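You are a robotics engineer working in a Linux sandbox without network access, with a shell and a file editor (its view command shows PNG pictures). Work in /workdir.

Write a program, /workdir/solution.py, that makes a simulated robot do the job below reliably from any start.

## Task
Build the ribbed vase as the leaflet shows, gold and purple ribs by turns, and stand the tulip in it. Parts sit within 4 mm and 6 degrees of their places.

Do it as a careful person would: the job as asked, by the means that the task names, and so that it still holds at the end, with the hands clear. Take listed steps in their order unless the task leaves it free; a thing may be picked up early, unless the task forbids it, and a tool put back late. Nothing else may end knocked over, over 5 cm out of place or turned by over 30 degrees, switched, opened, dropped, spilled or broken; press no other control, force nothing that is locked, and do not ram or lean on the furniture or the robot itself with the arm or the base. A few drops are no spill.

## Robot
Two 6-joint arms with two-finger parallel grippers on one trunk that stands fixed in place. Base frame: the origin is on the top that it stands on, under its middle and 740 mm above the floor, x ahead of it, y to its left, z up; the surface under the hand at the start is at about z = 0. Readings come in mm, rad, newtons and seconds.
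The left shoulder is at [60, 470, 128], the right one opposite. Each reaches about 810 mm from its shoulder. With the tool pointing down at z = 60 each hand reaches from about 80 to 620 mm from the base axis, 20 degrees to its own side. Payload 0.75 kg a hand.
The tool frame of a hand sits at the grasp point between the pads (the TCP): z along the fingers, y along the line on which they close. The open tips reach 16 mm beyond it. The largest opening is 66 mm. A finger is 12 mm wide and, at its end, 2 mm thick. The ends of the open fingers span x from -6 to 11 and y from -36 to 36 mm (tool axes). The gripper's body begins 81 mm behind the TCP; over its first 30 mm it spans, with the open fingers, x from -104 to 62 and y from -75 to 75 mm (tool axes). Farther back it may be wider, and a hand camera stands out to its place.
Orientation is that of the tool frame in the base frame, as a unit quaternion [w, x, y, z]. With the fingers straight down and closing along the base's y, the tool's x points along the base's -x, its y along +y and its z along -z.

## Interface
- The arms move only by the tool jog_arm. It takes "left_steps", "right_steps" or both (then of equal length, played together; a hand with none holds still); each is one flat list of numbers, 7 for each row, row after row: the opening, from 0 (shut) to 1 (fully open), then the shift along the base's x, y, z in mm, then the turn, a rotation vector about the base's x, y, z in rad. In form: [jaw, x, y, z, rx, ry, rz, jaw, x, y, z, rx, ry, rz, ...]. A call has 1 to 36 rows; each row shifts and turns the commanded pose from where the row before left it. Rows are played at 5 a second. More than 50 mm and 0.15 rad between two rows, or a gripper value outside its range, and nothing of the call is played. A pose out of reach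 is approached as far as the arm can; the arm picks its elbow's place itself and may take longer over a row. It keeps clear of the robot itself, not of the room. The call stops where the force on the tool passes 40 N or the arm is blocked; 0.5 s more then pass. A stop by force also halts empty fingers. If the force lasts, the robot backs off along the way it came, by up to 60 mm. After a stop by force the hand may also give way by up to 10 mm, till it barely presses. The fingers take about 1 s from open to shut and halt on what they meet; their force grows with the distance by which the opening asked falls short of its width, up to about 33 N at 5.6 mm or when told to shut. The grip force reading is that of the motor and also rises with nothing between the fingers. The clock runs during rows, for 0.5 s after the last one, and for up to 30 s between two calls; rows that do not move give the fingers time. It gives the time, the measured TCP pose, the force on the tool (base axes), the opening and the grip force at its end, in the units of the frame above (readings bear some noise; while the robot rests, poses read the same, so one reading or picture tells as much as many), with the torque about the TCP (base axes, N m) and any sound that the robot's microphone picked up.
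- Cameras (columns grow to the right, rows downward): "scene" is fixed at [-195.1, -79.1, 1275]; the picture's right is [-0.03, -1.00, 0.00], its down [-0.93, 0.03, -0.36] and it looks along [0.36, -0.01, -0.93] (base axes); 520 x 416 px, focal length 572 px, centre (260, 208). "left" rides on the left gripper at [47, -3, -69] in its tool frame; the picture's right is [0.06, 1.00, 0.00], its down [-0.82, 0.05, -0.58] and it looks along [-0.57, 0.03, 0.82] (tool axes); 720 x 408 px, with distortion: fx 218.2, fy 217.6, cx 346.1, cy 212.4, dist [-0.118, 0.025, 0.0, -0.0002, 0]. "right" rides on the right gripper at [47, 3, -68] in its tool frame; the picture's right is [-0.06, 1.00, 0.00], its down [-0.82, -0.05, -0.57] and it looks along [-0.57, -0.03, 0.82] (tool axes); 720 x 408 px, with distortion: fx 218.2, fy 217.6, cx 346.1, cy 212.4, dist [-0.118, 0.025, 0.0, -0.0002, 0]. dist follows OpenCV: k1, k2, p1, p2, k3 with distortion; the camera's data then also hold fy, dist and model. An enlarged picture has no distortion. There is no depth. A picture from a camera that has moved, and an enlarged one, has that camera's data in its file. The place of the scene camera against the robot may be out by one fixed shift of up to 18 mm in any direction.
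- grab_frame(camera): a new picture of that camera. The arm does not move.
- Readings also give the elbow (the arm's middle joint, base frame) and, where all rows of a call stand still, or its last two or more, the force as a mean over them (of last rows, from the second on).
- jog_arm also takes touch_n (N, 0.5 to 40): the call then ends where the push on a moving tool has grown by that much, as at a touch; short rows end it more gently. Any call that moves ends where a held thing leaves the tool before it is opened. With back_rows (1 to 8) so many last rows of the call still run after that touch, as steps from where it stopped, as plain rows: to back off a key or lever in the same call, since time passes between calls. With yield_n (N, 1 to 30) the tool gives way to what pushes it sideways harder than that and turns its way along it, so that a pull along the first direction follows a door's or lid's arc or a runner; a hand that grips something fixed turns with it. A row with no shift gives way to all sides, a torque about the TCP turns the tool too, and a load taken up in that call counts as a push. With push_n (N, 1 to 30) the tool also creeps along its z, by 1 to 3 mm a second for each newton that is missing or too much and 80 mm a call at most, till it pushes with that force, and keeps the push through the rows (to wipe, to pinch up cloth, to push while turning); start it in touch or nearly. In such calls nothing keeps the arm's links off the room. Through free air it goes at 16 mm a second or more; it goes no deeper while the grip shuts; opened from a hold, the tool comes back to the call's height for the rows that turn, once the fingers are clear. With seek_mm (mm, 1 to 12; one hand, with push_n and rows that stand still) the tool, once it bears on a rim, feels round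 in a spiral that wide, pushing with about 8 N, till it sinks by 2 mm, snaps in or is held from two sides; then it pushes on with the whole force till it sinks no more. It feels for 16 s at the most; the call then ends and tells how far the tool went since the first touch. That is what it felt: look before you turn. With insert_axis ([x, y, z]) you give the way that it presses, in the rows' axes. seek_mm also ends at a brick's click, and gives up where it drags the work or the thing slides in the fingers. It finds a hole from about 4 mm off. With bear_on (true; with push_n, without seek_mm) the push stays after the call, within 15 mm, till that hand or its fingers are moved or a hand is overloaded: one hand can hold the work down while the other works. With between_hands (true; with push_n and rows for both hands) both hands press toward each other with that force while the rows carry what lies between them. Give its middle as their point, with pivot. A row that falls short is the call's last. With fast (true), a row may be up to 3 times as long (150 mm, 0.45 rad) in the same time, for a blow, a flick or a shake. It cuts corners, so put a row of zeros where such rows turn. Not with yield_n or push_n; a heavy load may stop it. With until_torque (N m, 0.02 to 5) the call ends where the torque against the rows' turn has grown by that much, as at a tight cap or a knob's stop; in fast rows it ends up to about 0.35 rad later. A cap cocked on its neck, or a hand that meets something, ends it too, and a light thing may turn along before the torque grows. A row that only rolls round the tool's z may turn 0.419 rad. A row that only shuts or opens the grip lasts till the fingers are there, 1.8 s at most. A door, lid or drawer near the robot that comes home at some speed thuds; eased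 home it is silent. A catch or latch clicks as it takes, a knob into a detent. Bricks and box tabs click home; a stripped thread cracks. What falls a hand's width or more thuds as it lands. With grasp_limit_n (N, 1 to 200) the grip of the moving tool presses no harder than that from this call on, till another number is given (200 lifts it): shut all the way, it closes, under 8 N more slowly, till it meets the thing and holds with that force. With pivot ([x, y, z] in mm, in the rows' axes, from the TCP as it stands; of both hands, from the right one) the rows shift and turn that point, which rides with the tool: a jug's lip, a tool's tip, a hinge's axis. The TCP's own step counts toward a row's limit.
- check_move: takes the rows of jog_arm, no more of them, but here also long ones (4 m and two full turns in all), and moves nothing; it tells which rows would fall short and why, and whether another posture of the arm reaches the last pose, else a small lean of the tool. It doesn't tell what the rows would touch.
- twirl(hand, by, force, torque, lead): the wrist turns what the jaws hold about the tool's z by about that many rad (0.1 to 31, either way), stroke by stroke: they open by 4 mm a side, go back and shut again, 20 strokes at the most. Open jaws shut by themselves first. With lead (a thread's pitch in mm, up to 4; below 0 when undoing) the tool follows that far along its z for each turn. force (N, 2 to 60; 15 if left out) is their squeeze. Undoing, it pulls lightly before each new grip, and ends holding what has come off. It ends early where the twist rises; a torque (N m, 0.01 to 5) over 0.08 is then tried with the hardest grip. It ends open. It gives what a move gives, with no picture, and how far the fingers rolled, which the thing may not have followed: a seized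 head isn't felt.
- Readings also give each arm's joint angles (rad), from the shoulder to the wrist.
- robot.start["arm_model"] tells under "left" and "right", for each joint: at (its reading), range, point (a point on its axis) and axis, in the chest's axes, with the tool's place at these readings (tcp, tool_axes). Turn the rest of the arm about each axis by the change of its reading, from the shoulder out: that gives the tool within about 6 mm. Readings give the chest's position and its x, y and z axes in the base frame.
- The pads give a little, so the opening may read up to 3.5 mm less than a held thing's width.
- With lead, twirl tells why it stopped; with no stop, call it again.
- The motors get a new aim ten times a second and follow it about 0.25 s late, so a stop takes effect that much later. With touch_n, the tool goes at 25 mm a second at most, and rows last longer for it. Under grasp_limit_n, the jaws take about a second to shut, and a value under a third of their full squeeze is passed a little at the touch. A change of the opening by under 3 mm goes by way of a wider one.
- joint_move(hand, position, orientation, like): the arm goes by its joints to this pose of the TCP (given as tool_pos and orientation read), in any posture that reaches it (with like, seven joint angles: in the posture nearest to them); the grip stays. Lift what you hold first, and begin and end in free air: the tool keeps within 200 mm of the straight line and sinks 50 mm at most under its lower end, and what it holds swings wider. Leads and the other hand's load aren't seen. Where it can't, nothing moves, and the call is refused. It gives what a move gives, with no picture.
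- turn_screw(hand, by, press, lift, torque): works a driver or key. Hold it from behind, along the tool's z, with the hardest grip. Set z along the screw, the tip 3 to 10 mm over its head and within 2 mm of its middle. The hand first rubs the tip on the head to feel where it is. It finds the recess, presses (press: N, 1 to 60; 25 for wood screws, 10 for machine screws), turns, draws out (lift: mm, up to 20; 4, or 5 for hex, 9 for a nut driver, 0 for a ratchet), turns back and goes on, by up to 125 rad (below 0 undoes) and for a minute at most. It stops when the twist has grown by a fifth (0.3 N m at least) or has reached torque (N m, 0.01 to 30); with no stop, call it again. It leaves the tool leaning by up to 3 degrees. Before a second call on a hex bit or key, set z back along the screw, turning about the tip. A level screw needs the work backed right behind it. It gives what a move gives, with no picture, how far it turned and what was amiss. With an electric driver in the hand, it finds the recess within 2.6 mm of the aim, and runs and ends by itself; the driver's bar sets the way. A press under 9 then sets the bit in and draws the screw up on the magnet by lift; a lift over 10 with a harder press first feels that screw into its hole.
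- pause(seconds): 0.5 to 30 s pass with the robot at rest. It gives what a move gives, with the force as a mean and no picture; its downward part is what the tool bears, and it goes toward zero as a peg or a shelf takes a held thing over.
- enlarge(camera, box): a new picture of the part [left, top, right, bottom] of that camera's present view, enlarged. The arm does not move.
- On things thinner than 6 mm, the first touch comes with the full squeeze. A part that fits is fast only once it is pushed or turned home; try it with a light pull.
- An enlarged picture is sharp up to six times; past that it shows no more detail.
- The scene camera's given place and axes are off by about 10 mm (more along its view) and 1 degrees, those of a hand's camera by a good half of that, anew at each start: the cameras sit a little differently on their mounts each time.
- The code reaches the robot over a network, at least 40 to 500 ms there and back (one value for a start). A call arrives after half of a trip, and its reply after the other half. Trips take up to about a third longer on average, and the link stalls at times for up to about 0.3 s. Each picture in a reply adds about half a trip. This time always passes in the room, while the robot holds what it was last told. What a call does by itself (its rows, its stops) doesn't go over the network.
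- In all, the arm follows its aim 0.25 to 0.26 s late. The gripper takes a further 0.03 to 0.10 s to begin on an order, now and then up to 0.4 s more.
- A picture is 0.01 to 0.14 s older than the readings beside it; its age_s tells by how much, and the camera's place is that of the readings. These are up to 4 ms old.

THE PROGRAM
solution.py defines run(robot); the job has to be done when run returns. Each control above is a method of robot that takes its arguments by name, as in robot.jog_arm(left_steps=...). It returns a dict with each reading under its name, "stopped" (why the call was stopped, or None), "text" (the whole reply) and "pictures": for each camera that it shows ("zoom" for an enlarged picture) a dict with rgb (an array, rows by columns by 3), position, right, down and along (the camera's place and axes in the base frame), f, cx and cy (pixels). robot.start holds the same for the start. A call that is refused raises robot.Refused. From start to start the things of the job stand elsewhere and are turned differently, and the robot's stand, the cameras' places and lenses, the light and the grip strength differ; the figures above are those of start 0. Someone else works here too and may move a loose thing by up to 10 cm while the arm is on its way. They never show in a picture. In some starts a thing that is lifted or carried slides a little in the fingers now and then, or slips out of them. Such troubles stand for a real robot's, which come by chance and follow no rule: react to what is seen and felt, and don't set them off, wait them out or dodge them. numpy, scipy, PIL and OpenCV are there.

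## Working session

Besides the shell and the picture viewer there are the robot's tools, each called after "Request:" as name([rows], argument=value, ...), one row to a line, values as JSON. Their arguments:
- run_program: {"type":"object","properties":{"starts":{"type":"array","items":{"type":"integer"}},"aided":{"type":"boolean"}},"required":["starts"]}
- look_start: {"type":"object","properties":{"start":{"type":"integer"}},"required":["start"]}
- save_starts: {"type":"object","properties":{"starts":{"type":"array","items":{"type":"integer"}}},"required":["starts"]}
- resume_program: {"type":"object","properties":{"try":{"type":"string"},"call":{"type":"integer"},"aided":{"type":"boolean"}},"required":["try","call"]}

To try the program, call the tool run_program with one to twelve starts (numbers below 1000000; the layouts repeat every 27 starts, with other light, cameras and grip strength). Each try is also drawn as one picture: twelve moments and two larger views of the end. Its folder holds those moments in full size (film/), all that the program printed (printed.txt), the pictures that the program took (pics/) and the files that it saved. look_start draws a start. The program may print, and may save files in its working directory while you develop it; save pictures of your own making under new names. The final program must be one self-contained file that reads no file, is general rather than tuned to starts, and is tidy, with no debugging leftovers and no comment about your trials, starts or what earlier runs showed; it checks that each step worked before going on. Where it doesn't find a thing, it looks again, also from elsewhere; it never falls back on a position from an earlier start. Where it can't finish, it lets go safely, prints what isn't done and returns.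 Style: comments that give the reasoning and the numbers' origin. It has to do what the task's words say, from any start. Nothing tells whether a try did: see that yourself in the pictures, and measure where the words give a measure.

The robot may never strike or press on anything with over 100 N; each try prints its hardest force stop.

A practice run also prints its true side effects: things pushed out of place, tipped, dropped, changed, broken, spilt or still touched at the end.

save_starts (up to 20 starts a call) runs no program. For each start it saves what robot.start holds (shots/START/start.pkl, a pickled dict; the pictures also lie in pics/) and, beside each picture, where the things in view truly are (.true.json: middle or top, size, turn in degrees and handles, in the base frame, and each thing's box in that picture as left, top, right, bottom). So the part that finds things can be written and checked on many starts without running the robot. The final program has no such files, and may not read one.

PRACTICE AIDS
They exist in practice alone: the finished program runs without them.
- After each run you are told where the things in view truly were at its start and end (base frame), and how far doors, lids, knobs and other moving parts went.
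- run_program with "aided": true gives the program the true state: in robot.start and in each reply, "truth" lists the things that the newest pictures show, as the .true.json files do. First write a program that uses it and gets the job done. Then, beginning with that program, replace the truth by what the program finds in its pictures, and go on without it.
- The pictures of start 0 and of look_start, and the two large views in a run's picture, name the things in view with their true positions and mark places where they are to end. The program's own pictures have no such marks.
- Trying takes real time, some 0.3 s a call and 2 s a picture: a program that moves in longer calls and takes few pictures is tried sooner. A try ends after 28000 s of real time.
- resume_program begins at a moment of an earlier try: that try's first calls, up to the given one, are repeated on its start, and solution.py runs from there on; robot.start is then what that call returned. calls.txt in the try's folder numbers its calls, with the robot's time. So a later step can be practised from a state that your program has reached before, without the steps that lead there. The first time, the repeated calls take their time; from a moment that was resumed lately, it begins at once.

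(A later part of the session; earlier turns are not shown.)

```bash
cd /workdir; cat dev/p7.py dev/build.sh dev/spy.py dev/tail.py; diff src_027/e_job.py src/e_job.py
```

```text
# ======================= experiment: many shallow insertions
def _try(job, plan, err):
    arm, seat = job.holder, plan.seat
    seat = seat._replace(pose=seat.pose @ Pose(vec(err, 0)))
    n0 = len(job.link.robot.log)
    home = plan.seat.pose @ job.grip.inv(); trace = []
    g = Job.check
    def glide(j, *a):
        g(j, *a); trace.append(str(plan.seat.pose.R.T @ job.miss(home)).replace(' ', '').replace('[', '').replace(']', '') if 0 else "%.1f,%.1f,%.1f" % tuple(plan.seat.pose.R.T @ job.miss(home)))
    Job.check = glide
    ok = job.lower(plan._replace(seat=seat, drop=9.5), 1.5)
    Job.check = g
    n = len(job.link.robot.log) - n0
    print(f"L{LOW} err {err} ok {ok} calls {n}: " + " ".join(trace[3:]))
    if ok:
        job.glide(arm, arm.pose().shifted(0, 0, 18), 3, False)
        job.glide(arm, home.shifted(seat.gate), 6)
def _build(job):
    global FORCE, LOW
    part = job.held
    for k, err in enumerate(((0, 1.5), (0, -1), (1.5, 1.5), (-1.5, -1), (0, 2.5), (0, -2)) * 2):
        LOW, FORCE = (-1.5, 3.5) if k < 6 else (-3, 3.5)
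        if k % 4 == 0 and k:
            job.measure_grip(True)
        job.park(job.other(job.holder))
        plan = job.plan(part, job.holds(part, part.pose, None), job.slot(90))
        _try(job, plan, vec(err))
Job.build = _build; Job.leave = lambda job: None
#!/bin/bash
# usage: dev/build.sh [extra files...]   (always appends the logging tail)
cd /workdir; cat src/[a-e]_*.py "$@" dev/tail.py > solution.py; python3 -m py_compile solution.py && wc -l solution.py


# ======================= development only: truth against estimate
_log = open('spy.txt', 'w')
_print = print
def print(*a, **k):
    _print(*a, **k)
    if 'file' not in k: _print(*a, file=_log, flush=True)
def _truth(job, name):
    ts = [t for t in job._seen.values()] if False else job.link.state.get("truth") or []
    if isinstance(ts, dict): ts = ts.get("things", [])
    return [t for t in ts if name in t["name"]]
def _cmp(job, part, pose):
    base = job.arms[1].base()
    F = np.round(-base.p / 5) * 5 * [1, 1, 0]; F[0] = round((F[0] - 15) / 50) * 50 + 15; F[1] = round(F[1] / 50) * 50
    c = pose(part.shape.centre)
    for t in _truth(job, "board"):
        if abs(t["centre"][0] - 25 - F[0]) < 6: F = vec(t["centre"][0] - 25, t["centre"][1], 0)
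    key = {"gold": "gold vase rib", "purple": "purple vase rib", "teal": "tube", "yellow": "collar", "tulip": "tulip"}[part.kind.colour]
    ts = _truth(job, key)
    if not ts: return f"est {c} (no truth)"
    t = min(ts, key=lambda t: norm(vec(t["centre"]) - F - c))
    tilt = math.degrees(math.acos(min(1, pose.R[2, 2]))); yaw = math.degrees(math.atan2(pose.R[1, 0], pose.R[0, 0]))
    return f"est {c} err {c - vec(t['centre']) + F} tilt {tilt:.0f}/{t['tilt']} yaw {yaw:.0f}/{t['yaw']:.0f}"
def _wrap(name, after):
    f = getattr(Job, name)
    def g(job, *a, **k):
        before = (job.held, job.grip)
        if name == 'lower': job._mark = len(job.link.robot.log)
        r = f(job, *a, **k)
        text = after(job, r, before, *a)
        if text: print(f"[{job.link.state['time_s']:.0f} #{len(job.link.robot.log) - 1}] {name} {text}", file=_log, flush=True)
        return r
    setattr(Job, name, g)
_shares = []
_fit = fit
def fit(*a, **k):
    r = _fit(*a, **k); _shares.append(round(float(r[1]), 2)); return r
def _sh():
    s = _shares[-4:]; _shares.clear(); return s
_wrap("survey", lambda j, r, b: f"fixes {[len(a.fixes) for a in j.arms]} leaflet {j.room[-1].pose.p} " + " | ".join(_cmp(j, p, p.pose) if p.pose else "none" for p in j.parts[-2:]) + str(_sh()))
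_wrap("measure_foot", lambda j, r, b: f"{j.foot.pose.p[:2]} {np.degrees(rotvec(j.foot.pose.R))[2]:.1f} {_sh()} true {[(t['centre'][:2], t['yaw']) for t in _truth(j, 'foot') + _truth(j, 'board')]}")
_wrap("measure", lambda j, r, b, p: f"{p.name} {r} {_cmp(j, p, p.pose)} {_sh()}" + (f" off {vec(p.offset(p.seat))}" if p.seat else ""))
_wrap("choose", lambda j, r, b, p, s: f"{p.name} {r.hold.arm.side}>{r.seat.name} score {r.score:.0f} at {r.hold.grasp.tool.p} z {r.hold.grasp.tool.R[:, 2]} drop {r.drop}")
_wrap("take", lambda j, r, b, p, h: f"gap {h.arm.gap()} {_sh()} slip {h.tool.to(j.grip.inv()) * vec(1, 1, 1, 57, 57, 57)}")
_wrap("measure_grip", lambda j, r, b, *s: f"{_cmp(j, j.held, j.held.pose)} tip moved {j.grip(j.held.kind.tip) - b[1](j.held.kind.tip)} turned {np.degrees(b[1].to(j.grip)[3:])} {_sh()}")
_wrap("take_stock", lambda j, r, b: f"base {[a.base().p for a in j.arms]}")
_wrap("lower", lambda j, r, b, plan, o: f"{r} {_cmp(j, j.held, j.holder.pose() @ j.grip)} calls {len(j.link.robot.log) - j._mark}")

# checkpoints, so that resume_program can go on from the start of any part
import pickle as _pk, sys as _sys, types as _types, os as _os
_mod = _types.ModuleType("sol"); _sys.modules["sol"] = _mod
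for _c in (Pose, View, Arm, Link, Shape, Thing, Part, Seat, Job, Hold, Grasp):
    _c.__module__ = "sol"; setattr(_mod, _c.__name__, _c)
_named = {k: v for k, v in globals().items() if isinstance(v, (Shape, Kind))}
_named.update({k + ".shape": v.shape for k, v in list(_named.items()) if isinstance(v, Kind)})
class _P(_pk.Pickler):
    def persistent_id(s, o):
        if isinstance(o, Link): return "link"
        return next((k for k, v in _named.items() if v is o), None) if isinstance(o, (Shape, Kind)) else None
_put = Job.put
def _saving_put(job, part, *a):
    n = len(job.link.robot.log) - 1; job.failures.clear()
    _P(open(f"job{n}.pkl", "wb")).dump((job.__dict__, {k: v for k, v in job.link.state.items() if k != "pictures"}))
    print(f"== {part.name} from call {n}", file=_log, flush=True)
    return _put(job, part, *a)
Job.put = _saving_put
if _os.path.exists("/workdir/dev/resume.txt"):
    _init, _survey = Job.__init__, Job.survey
    def _resumed(job, robot):
        link = Link.__new__(Link); link.robot = robot; link.state = dict(robot.start)
        class U(_pk.Unpickler):
            def persistent_load(s, k): return link if k == "link" else _named[k]
        d, state = U(open(open("/workdir/dev/resume.txt").read().strip(), "rb")).load()
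        link.state = {**state, **link.state}; job.__dict__.update(d); link.arms = job.arms
    Job.__init__, Job.survey = _resumed, lambda job: None


# ======================= development only
import pickle as _pickle
np.set_printoptions(precision=1, suppress=True, linewidth=200)
class _Rec:
    def __init__(s, robot):
        s._r = robot; s.start = robot.start; s.Refused = robot.Refused; s.log = []; s.add('start', {}, robot.start)
    def add(s, n, k, r):
        s.log.append((n, k, {**r, 'pictures': {c: {a: b for a, b in p.items() if a != 'rgb'} for c, p in r['pictures'].items()}}))
    def __getattr__(s, name):
        def f(**k):
            r = getattr(s._r, name)(**k); s.add(name, k, r); return r
        return f
_run = run
def run(robot):
    if type(robot).__name__ == 'Replay': return _run(robot)
    rec = _Rec(robot)
    try: _run(rec)
    finally: _pickle.dump(rec.log, open('log.pkl', 'wb'))
59a60
> DEPTH, LOW, FORCE = 0.5, -1.5, 3.5
65c66
<         self.arms = [Arm(self.link, "left"), Arm(self.link, "right")]
---
>         self.arms = self.link.arms
67c68,69
<         self.furniture = FIXTURES + [self.foot]
---
>         # What stays with the robot if the mat slides, with its poses in the base frame.
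>         self.room = [Thing(STANDS)]
91c93,94
<         return [t for t in self.furniture + self.parts if t.pose is not None and t is not but and t is not self.held]
---
>         things = FIXTURES + [self.foot] + self.parts + [Thing(t.shape, self.arms[1].base() @ t.pose) for t in self.room]
>         return [t for t in things if t.pose is not None and t is not but and t is not self.held]
174,175c177,178
<     def glide(self, arm, goal, speed, free=True):
<         self.check(arm.glide(goal, speed, free))
---
>     def glide(self, arm, goal, speed, free=True, push=0):
>         self.check(arm.glide(goal, speed, free, push))
275c278
<         self.furniture += [Thing(STANDS, self.arms[1].base()), Thing(LEAFLET, leaflet_pose(views))]
---
>         self.room.append(Thing(LEAFLET, self.arms[1].base().inv() @ leaflet_pose(views)))
285c288
<         before, arm.jaw = arm.base(), 1.0
---
>         arm.jaw = 1.0
290,293d292
<         if norm((move := arm.base() @ before.inv()).p[:2]) > 4:
<             self.other(arm).slide(move)
<             for thing in self.furniture[-2:]:
<                 thing.pose = move @ thing.pose
595a595,598
>     def press(self, goal, speed, newtons):
>         arm = self.holder
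>         self.glide(arm, goal, speed, False, arm.push_down(self.grip(self.held.kind.tip), newtons))
> 
597c600
<         """Down to a level over home or to a stop. The command leads by 6 mm at most, which makes about 10 N."""
---
>         """Down to a level over home or to a stop, with a push of some 5 N at most."""
602c605
<             self.glide(self.holder, home.shifted(across, max(now[2] - 6, level - 1)), 2, False)
---
>             self.press(home.shifted(across, max(now[2] - 6, level - 1)), 2, 1.5 * stalls)
604d606
<         return self.miss(home)[2]
606c608,615
<     def lower(self, plan, offsets):
---
>     def tap(self, home, start, end):
>         """Tap the tip along a line on the rim. Under a steady push it would stick; the soft arm would only bend."""
>         arm, tip, height = self.holder, self.grip(self.held.kind.tip), self.miss(home)[2] - DEPTH
>         ends = [arm.toward(arm.joints(), home.shifted(spot, height), tip) for spot in (start, end)]
>         path = [(arm.joints() + ends[0]) / 2, ends[0]] + list(np.linspace(*ends, 30))
>         self.check(arm.follow(path, False, np.outer([LOW, LOW, FORCE, FORCE] * 8, arm.push_down(tip, 1))))
> 
>     def lower(self, plan, spread):
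609c618
<         home, tip, aside = seat.pose @ plan.spin @ self.grip.inv(), self.grip(self.held.kind.tip), np.zeros(2)
---
>         home, aside = seat.pose @ plan.spin @ self.grip.inv(), np.zeros(2)
614,626c623,639
<             for aside in [aside + seat.pose.R[:2, :2] @ o for o in offsets]:
<                 if self.miss(home)[2] > entry + 10:
<                     self.glide(arm, home.shifted(aside, entry + 7), 4)
<                 arm.settle(home.shifted(aside, entry + 3.5), tip, 0.6)
<                 self.glide(arm, home.shifted(aside, entry - 3), 2, False)
<                 # Heights are good to 2 mm, so only a part that sinks by over twice that has gone in.
<                 if self.sink(home, max(level, entry - 18), aside) < entry - 4.5:
<                     break
<                 self.glide(arm, home.shifted(aside, entry + 6), 3, False)
<             else:
<                 self.glide(arm, home.shifted(aside, seat.gate[2] - 6), 5, False)
<                 self.glide(arm, home.shifted(seat.gate), 6)
<                 return False
---
>             if self.miss(home)[2] > entry + 10:
>                 self.glide(arm, home.shifted(aside, entry + 7), 4)
>             arm.settle(home.shifted(aside, entry + 3.5), self.grip(self.held.kind.tip), 0.7, 3)
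>             self.glide(arm, home.shifted(aside, entry - 2), 2, False)
>             self.press(home.shifted(aside, self.miss(home)[2] - 2), 1, 2)
>             # A tab is bevelled at its ends but not on its sides, so the taps go to and fro across its slot.
>             lines = [aside + spread * np.array([(along, -across), (along, across)]) @ seat.pose.R[:2, :2].T
>                      for along, across in ((0, 1), (0, -1.7), (1, 1.3), (-1, -1.3), (0, 2))]
>             # Heights are good to 2 mm, so only a part that has sunk by over twice that has gone in.
>             while self.miss(home)[2] > entry - 4.5:
>                 if not lines:
>                     self.glide(arm, home.shifted(aside, seat.gate[2] - 6), 3, False)
>                     self.glide(arm, home.shifted(seat.gate), 6)
>                     return False
>                 self.tap(home, *lines.pop(0))
>             aside = np.clip(self.miss(home)[:2], -3, 3)
>             self.sink(home, max(level, entry - 18), aside)
629c642,643
<         self.sink(home, level, aside)
---
>         if level < entry - 18:
>             self.sink(home, level, aside)
635c649
<         for spread in (1.2, 1.8, 2.5):
---
>         for spread in (1.5, 2, 2.5):
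642c656
<             if self.lower(plan, [vec(0, 0)] + [spread * heading(a)[:2] for a in (0, 180, 90, 270)]):
---
>             if self.lower(plan, spread):
```

```bash
cd /workdir; cat src/a_base.py
```

```text
"""Build the ribbed vase and stand the tulip in it."""
import copy
import functools
import itertools
import math
from collections import Counter, namedtuple

import cv2
import numpy as np
from scipy import ndimage as ndi
from scipy.sparse.csgraph import dijkstra
from scipy.spatial import ConvexHull
from scipy.spatial.transform import Rotation

BOARD_Z = 8.0
BOARD_BOX = (-115.0, 165.0, -320.0, 320.0)
PITCH = 20.0
GRID_ORIGIN = np.array([5.0, 0.0])
FOOT_R, FOOT_TOP = 64.0, 30.0
EX, EY, EZ = np.eye(3)
DOWN = np.diag([-1.0, 1.0, -1.0])


class Trouble(Exception):
    """A step that cannot be finished."""


# ---------------------------------------------------------------- geometry

def vec(*parts):
    return np.hstack(parts).astype(float)


def unit(a):
    return a / np.maximum(np.linalg.norm(a, axis=-1, keepdims=True), 1e-12)


def norm(a):
    return float(np.linalg.norm(a))


def turn(w):
    return cv2.Rodrigues(np.asarray(w, float))[0]


def rotvec(R):
    return Rotation.from_matrix(R).as_rotvec()


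def about(axis, degrees):
    return turn(axis * math.radians(degrees))


def heading(degrees):
    return vec(math.cos(math.radians(degrees)), math.sin(math.radians(degrees)), 0)


def wrap(angle, period=2 * math.pi):
    return (angle + period / 2) % period - period / 2


def ramp(value, zero, one):
    return np.clip((value - zero) / (one - zero), 0, 1)


class Pose:
    """A rigid frame: its origin p and its axes, the columns of R."""

    def __init__(self, p=(0, 0, 0), R=np.eye(3)):
        self.p, self.R = np.array(p, float), np.array(R, float)

    def __matmul__(self, other):
        return Pose(self.p + self.R @ other.p, self.R @ other.R)

    def __call__(self, points):
        return np.asarray(points, float) @ self.R.T + self.p

    def inv(self):
        return Pose(-self.R.T @ self.p, self.R.T)

    def shifted(self, *d):
        return Pose(self.p + vec(*d), self.R)

    def nudged(self, step):
        """Shifted by step[:3] and turned about its own origin by step[3:]."""
        return Pose(self.p + step[:3], turn(step[3:]) @ self.R)

    def to(self, other):
        """The step that nudges this frame onto the other."""
        return vec(other.p - self.p, rotvec(other.R @ self.R.T))


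# ----------------------------------------------------------------- cameras

class View:
    """A picture, its lens, and the pose from which it was taken."""

    def __init__(self, pic):
        self.rgb = np.asarray(pic["rgb"])
        self.size = np.array(self.rgb.shape[1::-1])
        self.f = vec(pic["f"], pic.get("fy", pic["f"]))
        # The given centre counts from the pixels' edges, arrays from their middles.
        self.centre = vec(pic["cx"], pic["cy"]) - 0.5
        self.dist = np.zeros(4) if pic.get("dist") is None else np.array(pic["dist"])[:4]
        u, _, vt = np.linalg.svd(np.array([pic["right"], pic["down"], pic["along"]], float).T)
        self.read = Pose(pic["position"], u @ vt)
        self.pose = self.read
        self.tool = None

    def _distort(self, xy):
        k1, k2, p1, p2 = self.dist
        x, y = xy[..., 0], xy[..., 1]
        r2 = x * x + y * y
        gain = 1 + k1 * r2 + k2 * r2 * r2
        return np.stack([x * gain + 2 * p1 * x * y + p2 * (r2 + 2 * x * x),
                         y * gain + 2 * p2 * x * y + p1 * (r2 + 2 * y * y)], -1)

    def pixels(self, points, pose=None):
        c = (pose or self.pose).inv()(points)
        return self._distort(c[..., :2] / np.maximum(c[..., 2:], 1.0)) * self.f + self.centre

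    def sights(self, uv):
        """Unit lines of sight through these pixels, in the camera's own axes."""
        seen = (np.asarray(uv, float) - self.centre) / self.f
        xy = seen.copy()
        for _ in range(12):
            xy += 0.8 * (seen - self._distort(xy))
        return unit(np.concatenate([xy, np.ones_like(xy[..., :1])], -1))

    def rays(self, uv):
        return self.sights(uv) @ self.pose.R.T

    def on_level(self, uv, z):
        rays = self.rays(uv)
        return self.pose.p + rays * ((z - self.pose.p[2]) / np.minimum(rays[..., 2:], -1e-3))

    def shows(self, uv, margin=2):
        return np.all((uv >= margin) & (uv <= self.size - 1 - margin), -1)

    def log_colours(self, blur):
        """Logarithms turn the light's strength and cast into mere offsets."""
        return np.log(cv2.GaussianBlur(self.rgb.astype(np.float32), (0, 0), blur) + 6)


def sample(image, uv):
    """Bilinear values of an image at pixel places of any shape."""
    flat = np.clip(uv.reshape(-1, 2), -1e4, 1e4)[:, ::-1].T
    if image.ndim == 2:
        return ndi.map_coordinates(image, flat, order=1, mode="nearest").reshape(uv.shape[:-1])
    return np.stack([sample(image[..., c], uv) for c in range(image.shape[2])], -1)


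# ------------------------------------------- the camera's place over the mat

def mat_mask(view):
    """The pixels that have the mat's teal, judged against this picture's own teal."""
    g = view.log_colours(1.0)
    green, blue, light = g[..., 1] - g[..., 0], g[..., 2] - g[..., 1], g.mean(2)
    seed = (green > 0.12) & (abs(blue) < 0.3) & (light > 3.1) & (light < 5.0)
    if seed.sum() < 300:
        return np.zeros(seed.shape, bool)
    green0 = np.percentile(green[seed], 65)
    seed &= green > 0.7 * green0
    blue0, light0 = np.median(blue[seed]), np.median(light[seed])
    return ((green > 0.55 * green0) & (abs(blue - blue0) < 0.14)
            & (light > light0 - 0.9) & (light < light0 + 0.6))


def grid_points(view, mat, sigma):
    """Points on the mat's pale lines: pixel places, directions and weights."""
    g = np.log(view.rgb.astype(np.float32).mean(2) + 6)
    gx, gy, xx, xy, yy = (ndi.gaussian_filter(g, sigma, order=o)
                          for o in ((0, 1), (1, 0), (0, 2), (1, 1), (2, 0)))
    spread = np.hypot((xx - yy) / 2, xy)
    across, along = (xx + yy) / 2 - spread, (xx + yy) / 2 + spread
    angle = 0.5 * np.arctan2(-2 * xy, yy - xx)
    nx, ny = np.cos(angle), np.sin(angle)
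    crest = -(gx * nx + gy * ny) / np.minimum(across, -1e-9)
    dx, dy, strength = crest * nx, crest * ny, -across * sigma ** 2
    ok = (ndi.binary_erosion(mat, iterations=int(2 * sigma + 0.5)) & (abs(dx) <= 0.5) & (abs(dy) <= 0.5)
          & (abs(along) < 0.5 * abs(across)) & (strength > 0.006))
    # Grain makes crests too, but only a line's neighbours share its direction.
    w = np.where(ok, strength, 0)
    c2, s2, total = (ndi.gaussian_filter(w * k, 2 * sigma) for k in (np.cos(2 * angle), np.sin(2 * angle), 1))
    smooth = 0.5 * np.arctan2(s2, c2)
    ok &= (np.hypot(c2, s2) > 0.6 * total) & (np.cos(2 * (smooth - angle)) > 0.6)
    rows, cols = np.nonzero(ok)
    best = np.argsort(-strength[ok])[:5000]
    uv = np.stack([cols + dx[ok], rows + dy[ok]], 1)[best]
    tangent = np.stack([-np.sin(smooth[ok]), np.cos(smooth[ok])], 1)[best]
    weight = strength[ok][best]
    return uv, tangent, np.minimum(weight / np.percentile(weight, 70), 1) if len(weight) else weight


def square_to_grid(R, sights, normals, weight):
    """Turn the camera till the lines run along the board's axes, wherever they lie.

    Gives the new axes, which coordinate each point's line fixes, and which points agree."""
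    index = np.arange(len(sights))
    for width in (0.2, 0.15, 0.1, 0.07, 0.05, 0.04, 0.04):
        n = normals @ R.T
        scale = np.sqrt(np.maximum(1 - (sights @ R.T)[:, :2] ** 2, 0.05))
        axis = np.argmin(abs(n[:, :2] / scale), 1)
        miss = (n[:, :2] / scale)[index, axis]
        J = np.cross(n, np.eye(3)[axis]) / scale[index, axis][:, None]
        Jw = J.T * (weight / (1 + (miss / width) ** 2) ** 2)
        R = turn(-np.linalg.solve(Jw @ J + 0.3 * np.eye(3), Jw @ miss)) @ R
    return R, 1 - axis, (abs(miss) < 0.2) & ((sights @ R.T)[:, 2] < -0.25)


def fit_grid(pose, sights, coord, weight, apart, focal):
    """Pull the points onto their nearest lines, on a patch that grows from one spot."""
    index = np.arange(len(sights))
    for width, reach in ((2, 50), (1.5, 60), (1.5, 80), (1, 110), (1, 150), (1, 220),
                         (1, 400), (0.7, 2000), (0.5, 2000), (0.5, 2000)):
        rays = sights @ pose.R.T
        length = (pose.p[2] - BOARD_Z) / np.maximum(-rays[:, 2], 0.05)
        off = wrap(pose.p[coord] + rays[index, coord] * length - GRID_ORIGIN[coord], PITCH)
        slope = np.eye(3)[coord]
        slope[:, 2] = rays[index, coord] / np.maximum(-rays[:, 2], 0.05)
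        per_mm = focal / (length * np.linalg.norm(slope, axis=1))
        miss = off * per_mm
        J = np.hstack([slope, np.cross(rays * length[:, None], slope)]) * per_mm[:, None]
        Jw = J.T * (weight / (1 + (miss / width) ** 2) ** 2 * (PITCH * per_mm > 4) * (apart < reach))
        info = Jw @ J
        pose = pose.nudged(-np.linalg.solve(info + np.diag([1e-2] * 3 + [3e3] * 3), Jw @ miss))
    return float(weight @ (abs(miss) < 0.5) / weight.sum()), pose, info


def misplaced_teal(view, mat, pose, shifts):
    """For each shift of the camera, the share of teal that would lie where no mat can show."""
    rows, cols = np.nonzero(ndi.binary_erosion(mat, iterations=2)[::3, ::3])
    step = max(1, len(rows) // 2500)
    rays = view.sights(3.0 * np.stack([cols, rows], 1)[::step]) @ pose.R.T
    rays = rays[rays[:, 2] < -0.15]
    eye = (pose.p + shifts)[:, None]
    low, high = (eye[..., :2] + rays[:, :2] * ((z - eye[..., 2:]) / rays[:, 2:]) for z in (BOARD_Z, FOOT_TOP))
    x, y = low[..., 0], low[..., 1]
    x0, x1, y0, y1 = BOARD_BOX
    wrong = (x < x0 - 2) | (x > x1 + 2) | (y < y0 - 2) | (y > y1 + 2)
    wrong |= (abs(x + 30) < 17) & (abs(abs(y) - 190) < 66)
    wrong |= ((abs(x - 100) < 18) & (abs(y - 150) < 18)) | ((abs(x - 100) < 15) & (abs(y + 140) < 15))
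    wrong |= np.minimum(np.hypot(x, y), np.linalg.norm(high, axis=-1)) < FOOT_R - 2
    return wrong.mean(1)


def locate_camera(view, guess, cells):
    """The camera's true pose over the mat and that pose's covariance, or None.

    The grid gives the pose but for whole squares; `cells` is how many squares the guess
    may be out, which the outlines of the mat and of the things on it then settle."""
    mat = mat_mask(view)
    height = guess.p[2] - BOARD_Z
    sigma = float(np.clip(0.4 * view.f[0] / max(height, 50), 1, 3))
    uv, tangent, weight = grid_points(view, mat, sigma)
    if len(uv) < 150:
        return None
    sights = view.sights(uv)
    R, coord, keep = square_to_grid(guess.R, sights, unit(np.cross(sights, view.sights(uv + tangent))), weight)
    if min((keep & (coord == 0)).sum(), (keep & (coord == 1)).sum()) < 50:
        return None
    sights, coord, weight = sights[keep], coord[keep], weight[keep]
    rays = sights @ R.T
    flat = rays[:, :2] / -rays[:, 2:]
    own = flat[np.arange(len(flat)), coord]
    spots = flat[::max(1, len(flat) // 40)]
    near = np.exp(-((spots[:, None] - flat) ** 2).sum(2) * (height / 70) ** 2) * weight * rays[:, 2] ** 2
    order = np.argsort(-np.minimum(near[:, coord == 0].sum(1), near[:, coord == 1].sum(1)))
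    best = (0.0, None, None)
    for spot in order[:25:5]:
        # Round one spot, the lines' spacing gives the height and their phase the place.
        heights = height + np.arange(-30.0, 31.0)
        waves = np.exp(2j * np.pi / PITCH * np.outer(heights, own)) * near[spot]
        sums = np.stack([waves[:, coord == k].sum(1) for k in (0, 1)], 1)
        k = np.argmax(abs(sums).sum(1))
        xy = guess.p[:2] + wrap(GRID_ORIGIN - np.angle(sums[k]) * PITCH / (2 * np.pi) - guess.p[:2], PITCH)
        apart = np.linalg.norm(flat - spots[spot], axis=1) * height
        fit = fit_grid(Pose(vec(xy, heights[k] + BOARD_Z), R), sights, coord, weight, apart, view.f[0] / sigma)
        best = max(best, fit, key=lambda f: f[0])
        if best[0] > 0.85:
            break
    share, pose, info = best
    if share < 0.75:
        return None
    pose = pose.shifted(np.round((guess.p - pose.p)[:2] / PITCH) * PITCH, 0)
    if cells:
        span = range(-cells, cells + 1)
        shifts = PITCH * np.array([(i, j, 0) for i in span for j in span])
        wrong = misplaced_teal(view, mat, pose, shifts)
        first, second = np.argsort(wrong)[:2]
        if wrong[second] - wrong[first] < 0.008:
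            return None
        pose = pose.shifted(shifts[first])
    # Neighbouring points share their errors, so each counts as good to 0.6 px only.
    return pose, 0.36 * np.linalg.inv(info + 1e-6 * np.eye(6))
```

```bash
cd /workdir; cat src/c_world.py src/d_see.py
```

```text
# ------------------------------------------------------------------ shapes

FAR = 40.0  # Gaps wider than this are all alike to the planner.


class Shape:
    """A solid made of convex pieces, each given by its corners."""

    def __init__(self, *pieces):
        self.pieces, planes, points = [], [], []
        for piece in pieces:
            hull = ConvexHull(piece)
            self.pieces.append(hull.points[hull.vertices])
            planes.append(np.unique(np.round(hull.equations, 4), axis=0))
            creased = abs(hull.equations[hull.neighbors, :3] - hull.equations[:, None, :3]).max(2) > 0.01
            for face, k in zip(*np.nonzero(creased & (hull.neighbors > np.arange(len(creased))[:, None]))):
                a, b = hull.points[np.delete(hull.simplices[face], k)]
                points.append(np.linspace(a, b, int(norm(b - a) / 9) + 2))
        self.planes, self.starts = np.vstack(planes), np.cumsum([0] + [len(p) for p in planes[:-1]])
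        self.corners, self.points = np.vstack(self.pieces), np.unique(np.round(np.vstack(points), 1), axis=0)
        self.low, self.high = self.corners.min(0), self.corners.max(0)
        self.centre, self.radius = (self.low + self.high) / 2, norm(self.high - self.low) / 2

    def distance(self, points):
        """The least distance of these points from the solid; below zero inside it."""
        points = points[np.all((points > self.low - FAR) & (points < self.high + FAR), 1)]
        heights = points @ self.planes[:, :3].T + self.planes[:, 3]
        return np.maximum.reduceat(heights, self.starts, 1).min(initial=FAR)

    def covers(self, eye, points, grown=0.0, reach=1.0):
        """Which lines from the eye meet the solid within `reach` times the way to their points."""
        rate = (points - eye) @ self.planes[:, :3].T
        at = (grown - self.planes @ vec(eye, 1)) / np.where(abs(rate) < 1e-9, 1e-9, rate)
        enter = np.maximum.reduceat(np.where(rate <= -1e-9, at, 0), self.starts, 1)
        leave = np.minimum.reduceat(np.where(rate > -1e-9, at, reach), self.starts, 1)
        # A piece round the eye is the camera's own housing.
        return np.any((enter > 0) & (enter < np.minimum(leave, reach)), 1)


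def box(xs, ys, zs):
    return np.array(list(itertools.product(xs, ys, zs)), float)


def plate(outline, half):
    return np.array([(x, y, z) for x, z in outline for y in (-half, half)], float)


def lathe(profile, sides=16, facets=None):
    """Corners of a turned piece, set a little out so that its mean radius is the given one."""
    grow = 1 + (math.pi / sides) ** 2 / 3
    return np.array([grow * r * heading(360 * k / sides) + z * EZ for r, z in profile for k in facets or range(sides)])


@functools.cache
def hand_shape(gap):
    """Fingers, rail, camera, drive block and motor in tool axes, as the other hand's camera measures them."""
    sections = (((-1, 9), (0, 2), 15.5), ((-8, 12), (0, 8), 0), ((-17, 17), (2.5, 20), -20),
                ((-25, 25), (4, 26), -35), ((-28, 28), (6, 27), -50), ((-24, 24), (7, 27), -80))
    finger = np.vstack([box(xs, ys, [z]) for xs, ys, z in sections]) + EY * gap / 2
    return Shape(finger, finger * [1, -1, 1], box((-25, 19), (-75, 75), (-98, -80)),
                 box((19, 64), (-20, 20), (-100, -66)), box((-110, -25), (-25, 25), (-138, -93)),
                 box((-40, 25), (-28, 28), (-215, -98)))


FOREARM = Shape(box((-35, 35), (-35, 35), (-300, 15)))


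class Thing:
    def __init__(self, shape, pose=Pose()):
        self.shape, self.pose = shape, pose

    def middle(self):
        return self.pose(self.shape.centre)

    def gap_to(self, others):
        """The clearance from the nearest of these: own edges against their faces, their corners against own."""
        least = FAR
        for other in others:
            seen = other.pose.inv() @ self.pose
            centre = seen(self.shape.centre)
            if norm(centre - np.clip(centre, other.shape.low, other.shape.high)) < self.shape.radius + least:
                least = min(least, other.shape.distance(seen(self.shape.points)),
                            self.shape.distance(seen.inv()(other.shape.corners)))
        return least


def hidden(eye, points, things, grown=1.5):
    covered = np.zeros(len(points), bool)
    for thing in things:
        back = thing.pose.inv()
        covered |= thing.shape.covers(back(eye), back(points), grown)
    return covered


# --------------------------------------------------------------- the parts

# `tool` is the tool's pose in the part's frame; the gaps are those to come in with, of the part
# itself and to let go with; `cost` ranks the grasps by how surely they put the part in.
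Grasp = namedtuple("Grasp", "tool opening width release cost")

# `face` is what of the shape has the colour; `tip` goes in first; `spins` leave the part looking
# the same; `lying` are the ways it rests on a level surface; `play` is how far its middle may
# be measured off its place, along its own x and y.
Kind = namedtuple("Kind", "colour shape face tip spins lying grasps play", defaults=[(4, 4)])


def pinches(spots, tilts, gaps, backs=((0, 0),), frame=np.eye(3)):
    """Grasps at spots on a part; the fingers close along the frame's y, tilt about it and stop
    short of the spot by a back. Each spot, tilt and back comes with its cost."""
    return [Grasp(Pose(spot, frame @ about(EY, tilt) @ DOWN @ about(EZ, flip)) @ Pose(-back * EZ), *gaps, a + b + c)
            for spot, a in spots for tilt, b in tilts for back, c in backs for flip in (0, 180)]


def make_kinds():
    """The kit's parts, measured in enlarged pictures against the mat's grid; z is up in the vase."""
    one, round_ = [Pose()], [Pose(R=about(EZ, a)) for a in range(0, 360, 15)]

    # A rib's origin is over the middle of its tab, with x toward its belly.
    body = plate([(-22.6, 0), (13.9, 0), (22.1, 12), (28.8, 26), (32, 39), (32.6, 51), (30.9, 63), (26.4, 76),
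                  (18.8, 88), (8.4, 99), (-5.6, 112), (-22.6, 112)], 2.5)
    horn = plate([(-22.6, 111), (-14.2, 111), (-14.2, 123), (-17.8, 131), (-22, 131)], 2.5)
    tab = plate([(-11, 1), (11, 1), (11, -12), (9.5, -15), (-9.5, -15), (-11, -12)], 2.5)
    # Held low and right over the tab, a push on the tab does not turn it in the fingers.
    gaps = 26, 5.5, 17
    grasps = pinches([((x, 0, h), abs(x) / 4 + (h - 60) / 12) for x in (0, 6) for h in (60, 70, 80, 90)],
                     [(t, abs(t) / 25) for t in range(-45, 46, 15)], gaps)
    # Grasps at its ends leave the middle free for the other hand.
    grasps += pinches([((-14, 0, 102), 10)], [(-75, 0), (-55, 0), (-35, 0)], gaps)
    grasps += pinches([((6, 0, 28), 6), ((16, 0, 28), 9)], [(55, 0), (65, 0), (75, 0)], gaps)
    grasps += pinches([((-12, 0, 28), 9)], [(-55, 0), (-65, 0), (-75, 0)], gaps)
    # One that lies flat can only be taken across its width, with the fingertips: at its widest, or else nearer an end.
    for side, (spot, cost, gaps) in itertools.product((90, -90), (
            ((5, 0, 48), 16, (66, 55, 66)), ((0, 0, -7), 24, (36, 22, 34)), ((2.4, 0, 80), 32, (64, 49, 62)))):
        grasps += pinches([(spot, cost)], [(55, 0), (90, 0), (125, 0)], gaps, [(9, 1), (12, 0)], about(EZ, side))
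    flat = [Pose((0, 0, 3), about(EX, a)) for a in (90, -90)]
    # Leaning inward by 2.5 mm it would bar the tube's way; sideways the slot lets it lean by 2 mm at most.
    rib = Kind(None, Shape(body, horn, tab), Shape(body, horn), -15 * EZ, one, flat, grasps, (2.5, 5))

    # In the vase only 11 mm of the tube stand out over the ribs, so the fingertips take its very end.
    shape, gaps = Shape(lathe([(12, 0), (12, 158)])), (46, 24, 34)
    grasps = pinches([((0, 0, 150), 0), ((0, 0, 152), 1.5)], [(30, 1), (45, 0), (60, 0), (75, 0.5)], gaps, [(4, 0), (7, 0.5)])
    grasps += pinches([((0, 0, 80), 8)], [(90, 0)], gaps, [(4, 0)])
    tube = Kind("teal", shape, shape, 0 * EZ, round_, [Pose((0, 0, 12), about(EX, 90))], grasps)

    # The fingertips reach 15.5 beyond the TCP and have to stay above the collar's lower face.
    shape = Shape(*(lathe(box((23.5, 29.5), (0, 13), [0])[:, :2], 24, (k, k + 1)) for k in range(24)))
    grasps = pinches([((0, 0, 17.5), 0), ((0, 0, 19.5), 2)], [(0, 0), (20, 1.5)], (66, 59, 66))
    collar = Kind("yellow", shape, shape, 0 * EZ, round_, one, grasps)

    # Where the stem lies flat on the mat, the fingertips can pass its middle by no more than its radius.
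    shape = Shape(lathe([(4, 0), (4, 180)], 8), lathe([(5, 178.5), (14, 187), (17, 198), (15, 209), (8, 222)], 12))
    grasps = pinches([((0, 0, h), (164 - h) / 16) for h in (164, 150, 136, 115, 90, 65)], [(70, 0.5), (90, 0)],
                     (26, 8, 22), [(1, 0), (5, 1), (8, 2), (10.5, 4)])
    tulip = Kind("tulip", shape, shape, 0 * EZ, round_, [Pose((0, 0, 4), about(EX, 86.3))], grasps, (12, 12))
    return rib._replace(colour="gold"), rib._replace(colour="purple"), tube, collar, tulip


GOLD, PURPLE, TUBE, COLLAR, TULIP = make_kinds()

# A place for a part: its pose there, the heights over it at which the part enters something
# narrow, the offset from which it sets out, and the heights from which it may be let go.
Seat = namedtuple("Seat", "name pose entries gate drops", defaults=[(0,)])


class Part(Thing):
    """`seat` is what it stands in, `last_seat` what it was last in or over; `doubt` calls for a new look."""

    def __init__(self, name, kind, seat=None):
        super().__init__(kind.shape, seat and seat.pose)
        self.name, self.kind, self.seat, self.last_seat = name, kind, seat, seat
        self.doubt, self.last_seen = seat is None, np.zeros(3)

    def offset(self, seat):
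        """How far its middle lies beside its place in a seat, in units of its play, and above it; and its lean in degrees."""
        off = seat.pose.inv() @ self.pose
        miss = off(self.shape.centre) - self.shape.centre
        return norm(miss[:2] / self.kind.play), miss[2], math.degrees(math.acos(min(off.R[2, 2], 1)))


def rack_seat(y, yaw):
    return Seat(f"rack {y}", Pose((-30, y, 26), about(EZ, yaw)), [15], vec(0, 0, 32))


RACK_PLACES = (135, 190, 245, -135, -190, -245)
SLOT_RADIUS = 36.2
SLOT_ANGLES = range(30, 360, 60)
HOLDER = Seat("holder", Pose((100, 150, BOARD_Z)), [30], vec(0, 0, 48))
FLOOR = [Thing(Shape(box((-500, 700), (-800, 800), (-20, 0)))), Thing(Shape(box(BOARD_BOX[:2], BOARD_BOX[2:], (0, BOARD_Z))))]
FIXTURES = [Thing(Shape(piece)) for piece in (
    box((-52, -8), (122, 258), (0, 26)), box((-52, -8), (-258, -122), (0, 26)),  # racks
    box((79, 121), (129, 171), (0, 38)), box((82, 118), (-158, -122), (0, 43)))]  # the tube's and the tulip's holders
FIXTURES.append(Thing(Shape(*(box((64, 76), (-15, 15), (0, 22)) @ about(EZ, a) for a in (45, 135, 225, 315)))))
FOOT = Shape(lathe([(FOOT_R, -22), (FOOT_R, 0)], 32))
FOOT_HOLES = Shape(lathe([(12.4, -0.1), (12.4, 0)], 24),
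                   *(box((24.95, 47.45), (-2.75, 2.75), (-0.1, 0)) @ about(EZ, a).T for a in SLOT_ANGLES))
# The leaflet leans back by 30 degrees from its lower edge; it is taken to be wider than the board.
LEAFLET = Shape(plate([(0, 0), (195, 0), (155, 268)], 380))
# The camera's pole and the arms' stands in the base frame; their feet are 30 mm too large, as the robot itself shuns them by so much.
STANDS = Shape(lathe([(82, 0), (82, 35), (55, 55)]), lathe([(30, 0), (30, 1000)], 8),
               *(lathe([(138, 0), (138, 45), (100, 105)], 12) + (60, y, 0) for y in (470, -470)))


# ------------------------------------------------------------------- paths

def backed(tool, by):
    return tool @ Pose(-by * EZ)


def limb(arm, q, gap):
    """An arm's hand and forearm at these joint angles."""
    tool, points, axes = arm.chain(q + arm.joint_errors(q, arm.errors))
    fore = Pose(points[3], np.column_stack([np.cross(axes[2], axes[3]), axes[2], axes[3]]))
    return [Thing(hand_shape(round(gap)), arm.base() @ tool), Thing(FOREARM, arm.base() @ fore)]


def route(arm, goal, clearance, margin=14.0):
    """Corners of a short joint path to the goal that keeps its distance from everything; or None.

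    Random postures round the direct way are joined up, and only those legs are checked that
    the shortest way through them would use."""
    start, rng = arm.joints(), np.random.default_rng(0)
    nodes, ends = [start, goal], [(q, clearance(q) - 1.5) for q in (start, goal)]

    def spare(q):
        # Next to a tight start or goal, less than the margin has to do.
        return clearance(q) - min(margin, *(gap + 0.15 * arm.travel(q, end) for end, gap in ends))

    @functools.cache
    def is_free(i, j):
        length, done = arm.travel(nodes[i], nodes[j]), 3.0
        while done < length:
            room = spare(nodes[i] + (nodes[j] - nodes[i]) * done / length)
            if room < 0:
                return False
            done += max(4.0, 0.7 * room)
        return True

    blocked = set()
    for scatter in (0, 0.6, 1.0, 1.5, 0):
        while True:
            cost = arm.travel(np.array(nodes)[:, None], np.array(nodes)) + 30
            for i, j in blocked:
                cost[i, j] = cost[j, i] = 0
            before = dijkstra(cost, indices=1, return_predecessors=True)[1]
            if before[0] < 0:
                break
            way = [0]
            while way[-1] != 1:
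                way.append(int(before[way[-1]]))
            bad = next((leg for leg in zip(way, way[1:]) if not is_free(*sorted(leg))), None)
            if bad is None:
                arm.trail += [nodes[i] for i in way[:-1]]
                return [nodes[i] for i in way[1:]]
            blocked.add(bad)
        if scatter:
            tools = [arm.true_pose(start + np.clip(rng.uniform(-0.4, 1.4), 0, 1) * (goal - start)).nudged(
                scatter * vec(rng.normal(0, 45, 2), rng.uniform(-20, 130), rng.normal(0, 0.1, 3))) for _ in range(25)]
        else:
            # Mostly it does to back off and rise at both ends, leaning toward the shoulder where reach runs out.
            tools = [backed(tool, back).shifted(unit(arm.base()(arm.shoulder) - tool.p)[:2] * inward, rise)
                     for tool in (arm.true_pose(q) for q in (start, (start + goal) / 2, goal))
                     for back, rise, inward in ((0, 50, 0), (0, 110, 0), (0, 150, 0), (0, 110, 60), (0, 160, 110),
                                                (30, 20, 0), (30, 140, 0))]
        # The way it came is a way out, too.
        nodes += [q for q in [*map(arm.solve, tools), *arm.trail[-8:] * (scatter == 0.6)] if q is not None and spare(q) > 0]
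    return route(arm, goal, clearance, 8.0) if margin > 8 else None


# ------------------------------------------------------------------ seeing

def likeness(view, colour):
    """How much each pixel has a part's colour, from 0 to 1.

    Colours are taken against the mat's in the same camera, which cancels its cast and brightness."""
    g = view.log_colours(0.8) - view.teal
    red, blue, light = g[..., 0] - g[..., 1], g[..., 2] - g[..., 1], g[..., 1]
    if colour == "purple":
        return ramp(red, 0.35, 0.6) * ramp(blue, 0.05, 0.3)
    if colour == "gold":
        return ramp(red, 0.3, 0.5) * ramp(blue, -0.42, -0.68) * ramp(light, 0.6, 0.3)
    if colour == "yellow":
        return ramp(red, 0.25, 0.42) * ramp(blue, -0.32, -0.58)
    if colour == "teal":
        # The tube is a little greener than the mat; its lit rim is far paler.
        return ramp(red, 0.33, 0.17) * np.maximum(ramp(blue, -0.035, -0.085) * ramp(light, -1.6, -1.1), ramp(light, 0.55, 0.75))
    if colour == "tulip":
        return np.maximum(ramp(red, 0.3, 0.1) * ramp(blue, -0.14, -0.32), ramp(red, 0.75, 1.0) * ramp(blue, -0.3, -0.12))
    if colour == "marble":
        return ramp(red, 0.12, 0.25) * ramp(blue, -0.36, -0.24) * ramp(light, -0.7, -0.3)
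    if colour == "paper":
        return ramp(blue, -0.2, -0.06) * ramp(light, 0.2, 0.5)
    return ramp(light, np.percentile(light, 90) - 0.1, np.percentile(light, 90) - 0.5)


def filled(like, size):
    """A likeness without its holes of under `size` pixels across: the ribs are set with bits of mirror."""
    _, labels, stats, _ = cv2.connectedComponentsWithStats((like < 0.4).astype(np.uint8), connectivity=4)
    small = stats[:, 2:4].max(1) < size
    small[0] = False
    return np.maximum(like, ndi.binary_dilation(small[labels]))


def outline(shape, eye, spacing=3.0):
    """Points on a shape's outline as seen from the eye, each with the direction out of it."""
    ahead = unit(shape.centre - eye)
    across = np.linalg.svd(ahead[None])[2][1:]
    points, outward = [], []
    for piece in shape.pieces:
        flat = (piece - eye) @ across.T / np.maximum((piece - eye) @ ahead, 1)[:, None]
        ring = piece[cv2.convexHull(1000 * flat.astype(np.float32), returnPoints=False)[:, 0]]
        edges = np.roll(ring, -1, 0) - ring
        normals = unit(np.cross(edges, ring - eye))
        normals *= np.sign(((ring - piece.mean(0)) * normals).sum(1))[:, None]
        counts = np.round(np.linalg.norm(np.cross(edges, ahead), axis=1) / spacing + 0.2).astype(int)
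        shares = np.hstack([(np.arange(n) + 0.5) / max(n, 1) for n in counts])
        points.append(np.repeat(ring, counts, 0) + np.repeat(edges, counts, 0) * shares[:, None])
        outward.append(np.repeat(normals, counts, 0))
    points, outward = np.vstack(points), np.vstack(outward)
    keep = ~shape.covers(eye, points + 0.8 * outward, reach=9.0)
    return points[keep], outward[keep]


def edges_near(view, like, pose, shape, reach):
    """The visible points of an outline, and for each how far out the picture's edge lies and how clear it is."""
    points, outward = outline(shape, pose.inv()(view.pose.p))
    points, outward = pose(points), outward @ pose.R.T
    keep = view.shows(view.pixels(points), 5) & ~hidden(view.pose.p, points, view.blockers)
    keep &= (points - view.pose.p) @ view.pose.R[:, 2] > 0.35 * np.linalg.norm(points - view.pose.p, axis=1)
    points, outward = points[keep], outward[keep]
    pixel = norm(pose(shape.centre) - view.pose.p) / view.f[0]
    step = max(0.5 * pixel, reach / 30)
    width = max(2, round(max(1.5, 2 * pixel) / step))
    offsets = step * np.arange(-(n := round(reach / step) + width + 1), n + 1)
    sums = np.cumsum(sample(like, view.pixels(points[:, None] + offsets[:, None] * outward[:, None])), 1) / width
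    drop = 2 * sums[:, width:-width] - sums[:, :-2 * width] - sums[:, 2 * width:]
    offsets = offsets[width:-width] + step / 2
    best = np.argmax((drop - 0.25 * (offsets / reach) ** 2)[:, 1:-1], 1) + 1
    left, top, right = (drop[np.arange(len(best)), best + k] for k in (-1, 0, 1))
    shift = np.clip(0.5 * (right - left) / np.maximum(2 * top - left - right, 1e-6), -1, 1)
    miss = offsets[best] + step * shift
    if reach < 3:
        # Blur lets a bright ground eat into a colour; the true edge is where the light itself is half way.
        steps = np.linspace(-3.5, 3.5, 15) * pixel
        light = sample(view.rgb.astype(np.float32), view.pixels(points[:, None] + (miss[:, None] + steps)[..., None] * outward[:, None])) ** 2.2
        contrast = light[:, :2].mean(1) - (ground := light[:, -2:].mean(1))
        inside = np.clip(np.einsum("nkc,nc->nk", light - ground[:, None], contrast) / ((contrast ** 2).sum(1, keepdims=True) + 1e-9), 0, 1)
        miss = miss + np.clip((inside.mean(1) - 0.5) * 15 * (steps[1] - steps[0]), -2 * pixel, 2 * pixel)
    return points, outward, miss, ramp(top, 0.15, 0.5), pixel


def fit(views, colour, shape, guess, spread, pivot=None):
    """The pose at which a shape's outline lies on the edges of its colour, and the share of it that does.

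    `spread` says how far the guess may be out, in mm along and degrees about the axes of the
    `pivot` frame; without one, those of the board at the shape's middle."""
    spread = vec(spread[:3], np.radians(spread[3:]))
    frame = start = pivot or Pose(guess(shape.centre))
    offset, axes = start.inv() @ guess, np.kron(np.eye(2), start.R)
    prior = axes @ np.diag(spread ** -2) @ axes.T
    likes = [likeness(view, colour) for view in views]
    if colour in ("gold", "purple"):
        likes = [filled(like, 16 * view.f[0] / norm(start.p - view.pose.p)) for view, like in zip(views, likes)]
    wide = min(2 * norm(spread[:3]) + norm(spread[3:]) * shape.radius, 14.0)
    for reach in np.maximum(wide * vec(1, 1, 0.7, 0.5, 0.3, 0.2, 0.1, 0), 2.0):
        found = [edges_near(view, like, frame @ offset, shape, reach) for view, like in zip(views, likes)]
        points, outward, miss, clear = (np.concatenate([f[k] for f in found]) for k in range(4))
        pixel = np.concatenate([np.full(len(f[0]), f[4]) for f in found])
        J = np.hstack([outward, np.cross(points - frame.p, outward)])
        step, drift = np.zeros(6), start.to(frame)
        for width in reach * vec(1, 0.5, 0.25):
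            # Neighbouring points share their errors, so each counts as three times less sure than it is.
            Jw = J.T * clear / (9 * (0.06 + 0.1 * pixel ** 2)) / (1 + ((miss - J @ step) / (width + 0.5 * pixel)) ** 2) ** 2
            step = np.linalg.solve(Jw @ J + prior, Jw @ miss - prior @ drift)
        frame = frame.nudged(step)
    agree = (clear > 0.5) & (abs(miss - J @ step) < 0.8 + pixel)
    return frame @ offset, agree.sum() / max(len(agree), 40)


def lying_guesses(view, kind):
    """The (score, pose) pairs on the table at which the part's shadow, cast from the camera, best matches its colour."""
    cell, span, eye, level = 2.0, np.arange(-260.0, 261.0, 2.0), view.pose.p, 14.0
    ground = np.stack(np.broadcast_arrays(eye[0] + span[:, None], eye[1] + span, level), -1)
    uv = view.pixels(ground)
    like = (sample(likeness(view, kind.colour), uv) * view.shows(uv)).astype(np.float32)
    like[unit(ground - eye) @ view.pose.R[:, 2] < 0.4] = 0
    rows, cols = np.nonzero(like > 0.1)
    known = hidden(eye, ground[rows, cols], view.blockers, 2.0)
    like[rows[known], cols[known]] = 0
    if like.sum() < 20:
        return []

    def peak(score):
        return ground[np.unravel_index(np.argmax(score), score.shape)]

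    # Which way the shadow falls is taken from where the colour is thickest.
    away = peak(cv2.GaussianBlur(like, (0, 0), 8)) - eye
    # A fallen rib can also come to rest on an edge, upright or leaning.
    rolls = range(0, 180, 45) if kind.shape is GOLD.shape else [0]
    half, guesses = int(kind.shape.radius / cell) + 15, []
    for lying, roll, yaw in itertools.product(kind.lying, rolls, [0] if kind is COLLAR else range(0, 360, 6)):
        pose = Pose(R=about(EZ, yaw) @ lying.R @ about(EZ, roll))
        pose = pose.shifted(-pose(kind.shape.centre)[:2], BOARD_Z - pose(kind.shape.corners)[:, 2].min())
        mask = np.zeros((2 * half + 1, 2 * half + 1), np.float32)
        for corners in map(pose, kind.face.pieces):
            shadow = corners + (corners + away) * (corners[:, 2:] - level) / (eye[2] - corners[:, 2:])
            cv2.fillConvexPoly(mask, cv2.convexHull(np.round(shadow[:, 1::-1] / cell + half).astype(np.int32)), 1)
        rim = cv2.dilate(mask, np.ones((9, 9))) - cv2.dilate(mask, np.ones((3, 3)))
        score = cv2.filter2D(like, -1, mask / mask.sum() - rim / rim.sum(), borderType=cv2.BORDER_CONSTANT)
        spot = peak(score)[:2]
        on_mat = np.all((spot > BOARD_BOX[::2]) & (spot < BOARD_BOX[1::2]))
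        guesses.append((score.max(), pose.shifted(spot, 0 if on_mat else 2 - BOARD_Z)))
    # Bare wood scores up to 0.1 for the gold parts.
    return [guess for guess in sorted(guesses, key=lambda g: -g[0])[:3 * len(rolls)] if guess[0] > 0.15]


def mouth_is_at_bottom(view, pose):
    """Whether a fallen tube lies end for end to this pose: at its mouth, the bore and the rim differ in shade."""
    light, ring = view.log_colours(1.0).mean(2), np.array([heading(a) for a in range(0, 360, 20)])
    for end, outward in ((158 * EZ, 1), (0 * EZ, -1)):
        if outward * pose.R[:, 2] @ unit(view.pose.p - pose(end)) > 0.4:
            bore, rim = (np.median(sample(light, view.pixels(pose(end + r * ring)))) for r in (3.5, 10.4))
            return (abs(bore - rim) > 0.08) == (outward < 0)
    return False


def leaflet_pose(views):
    """Where the leaflet's lower edge runs: the line beyond the mat at which wood turns to paper."""
    xs, ys, slopes = np.arange(160.0, 260.0), np.arange(-100.0, 81.0, 6.0), np.radians(np.arange(-4.0, 4.1))
    ground = np.stack(np.broadcast_arrays(xs[:, None] - slopes[:, None, None] * ys, ys, 0.0), -1)
    paper = np.zeros(ground.shape[:2])
    for view in views:
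        uv = view.pixels(ground)
        ahead = unit(ground - view.pose.p) @ view.pose.R[:, 2] > 0.4
        paper += (sample(likeness(view, "paper"), uv) * (view.shows(uv) & ahead).all(1, keepdims=True)).mean(2)
    rise = paper[:, 6:] - paper[:, :-6]
    k, i = np.unravel_index(np.argmax(rise), rise.shape)
    # Unseen, it is taken to stand as near as it can: at the mat's edge.
    return Pose((xs[i + 3], 0, 0), turn(EZ * slopes[k])) if rise.max() > 0.5 else Pose((BOARD_BOX[1], 0, 0))
```

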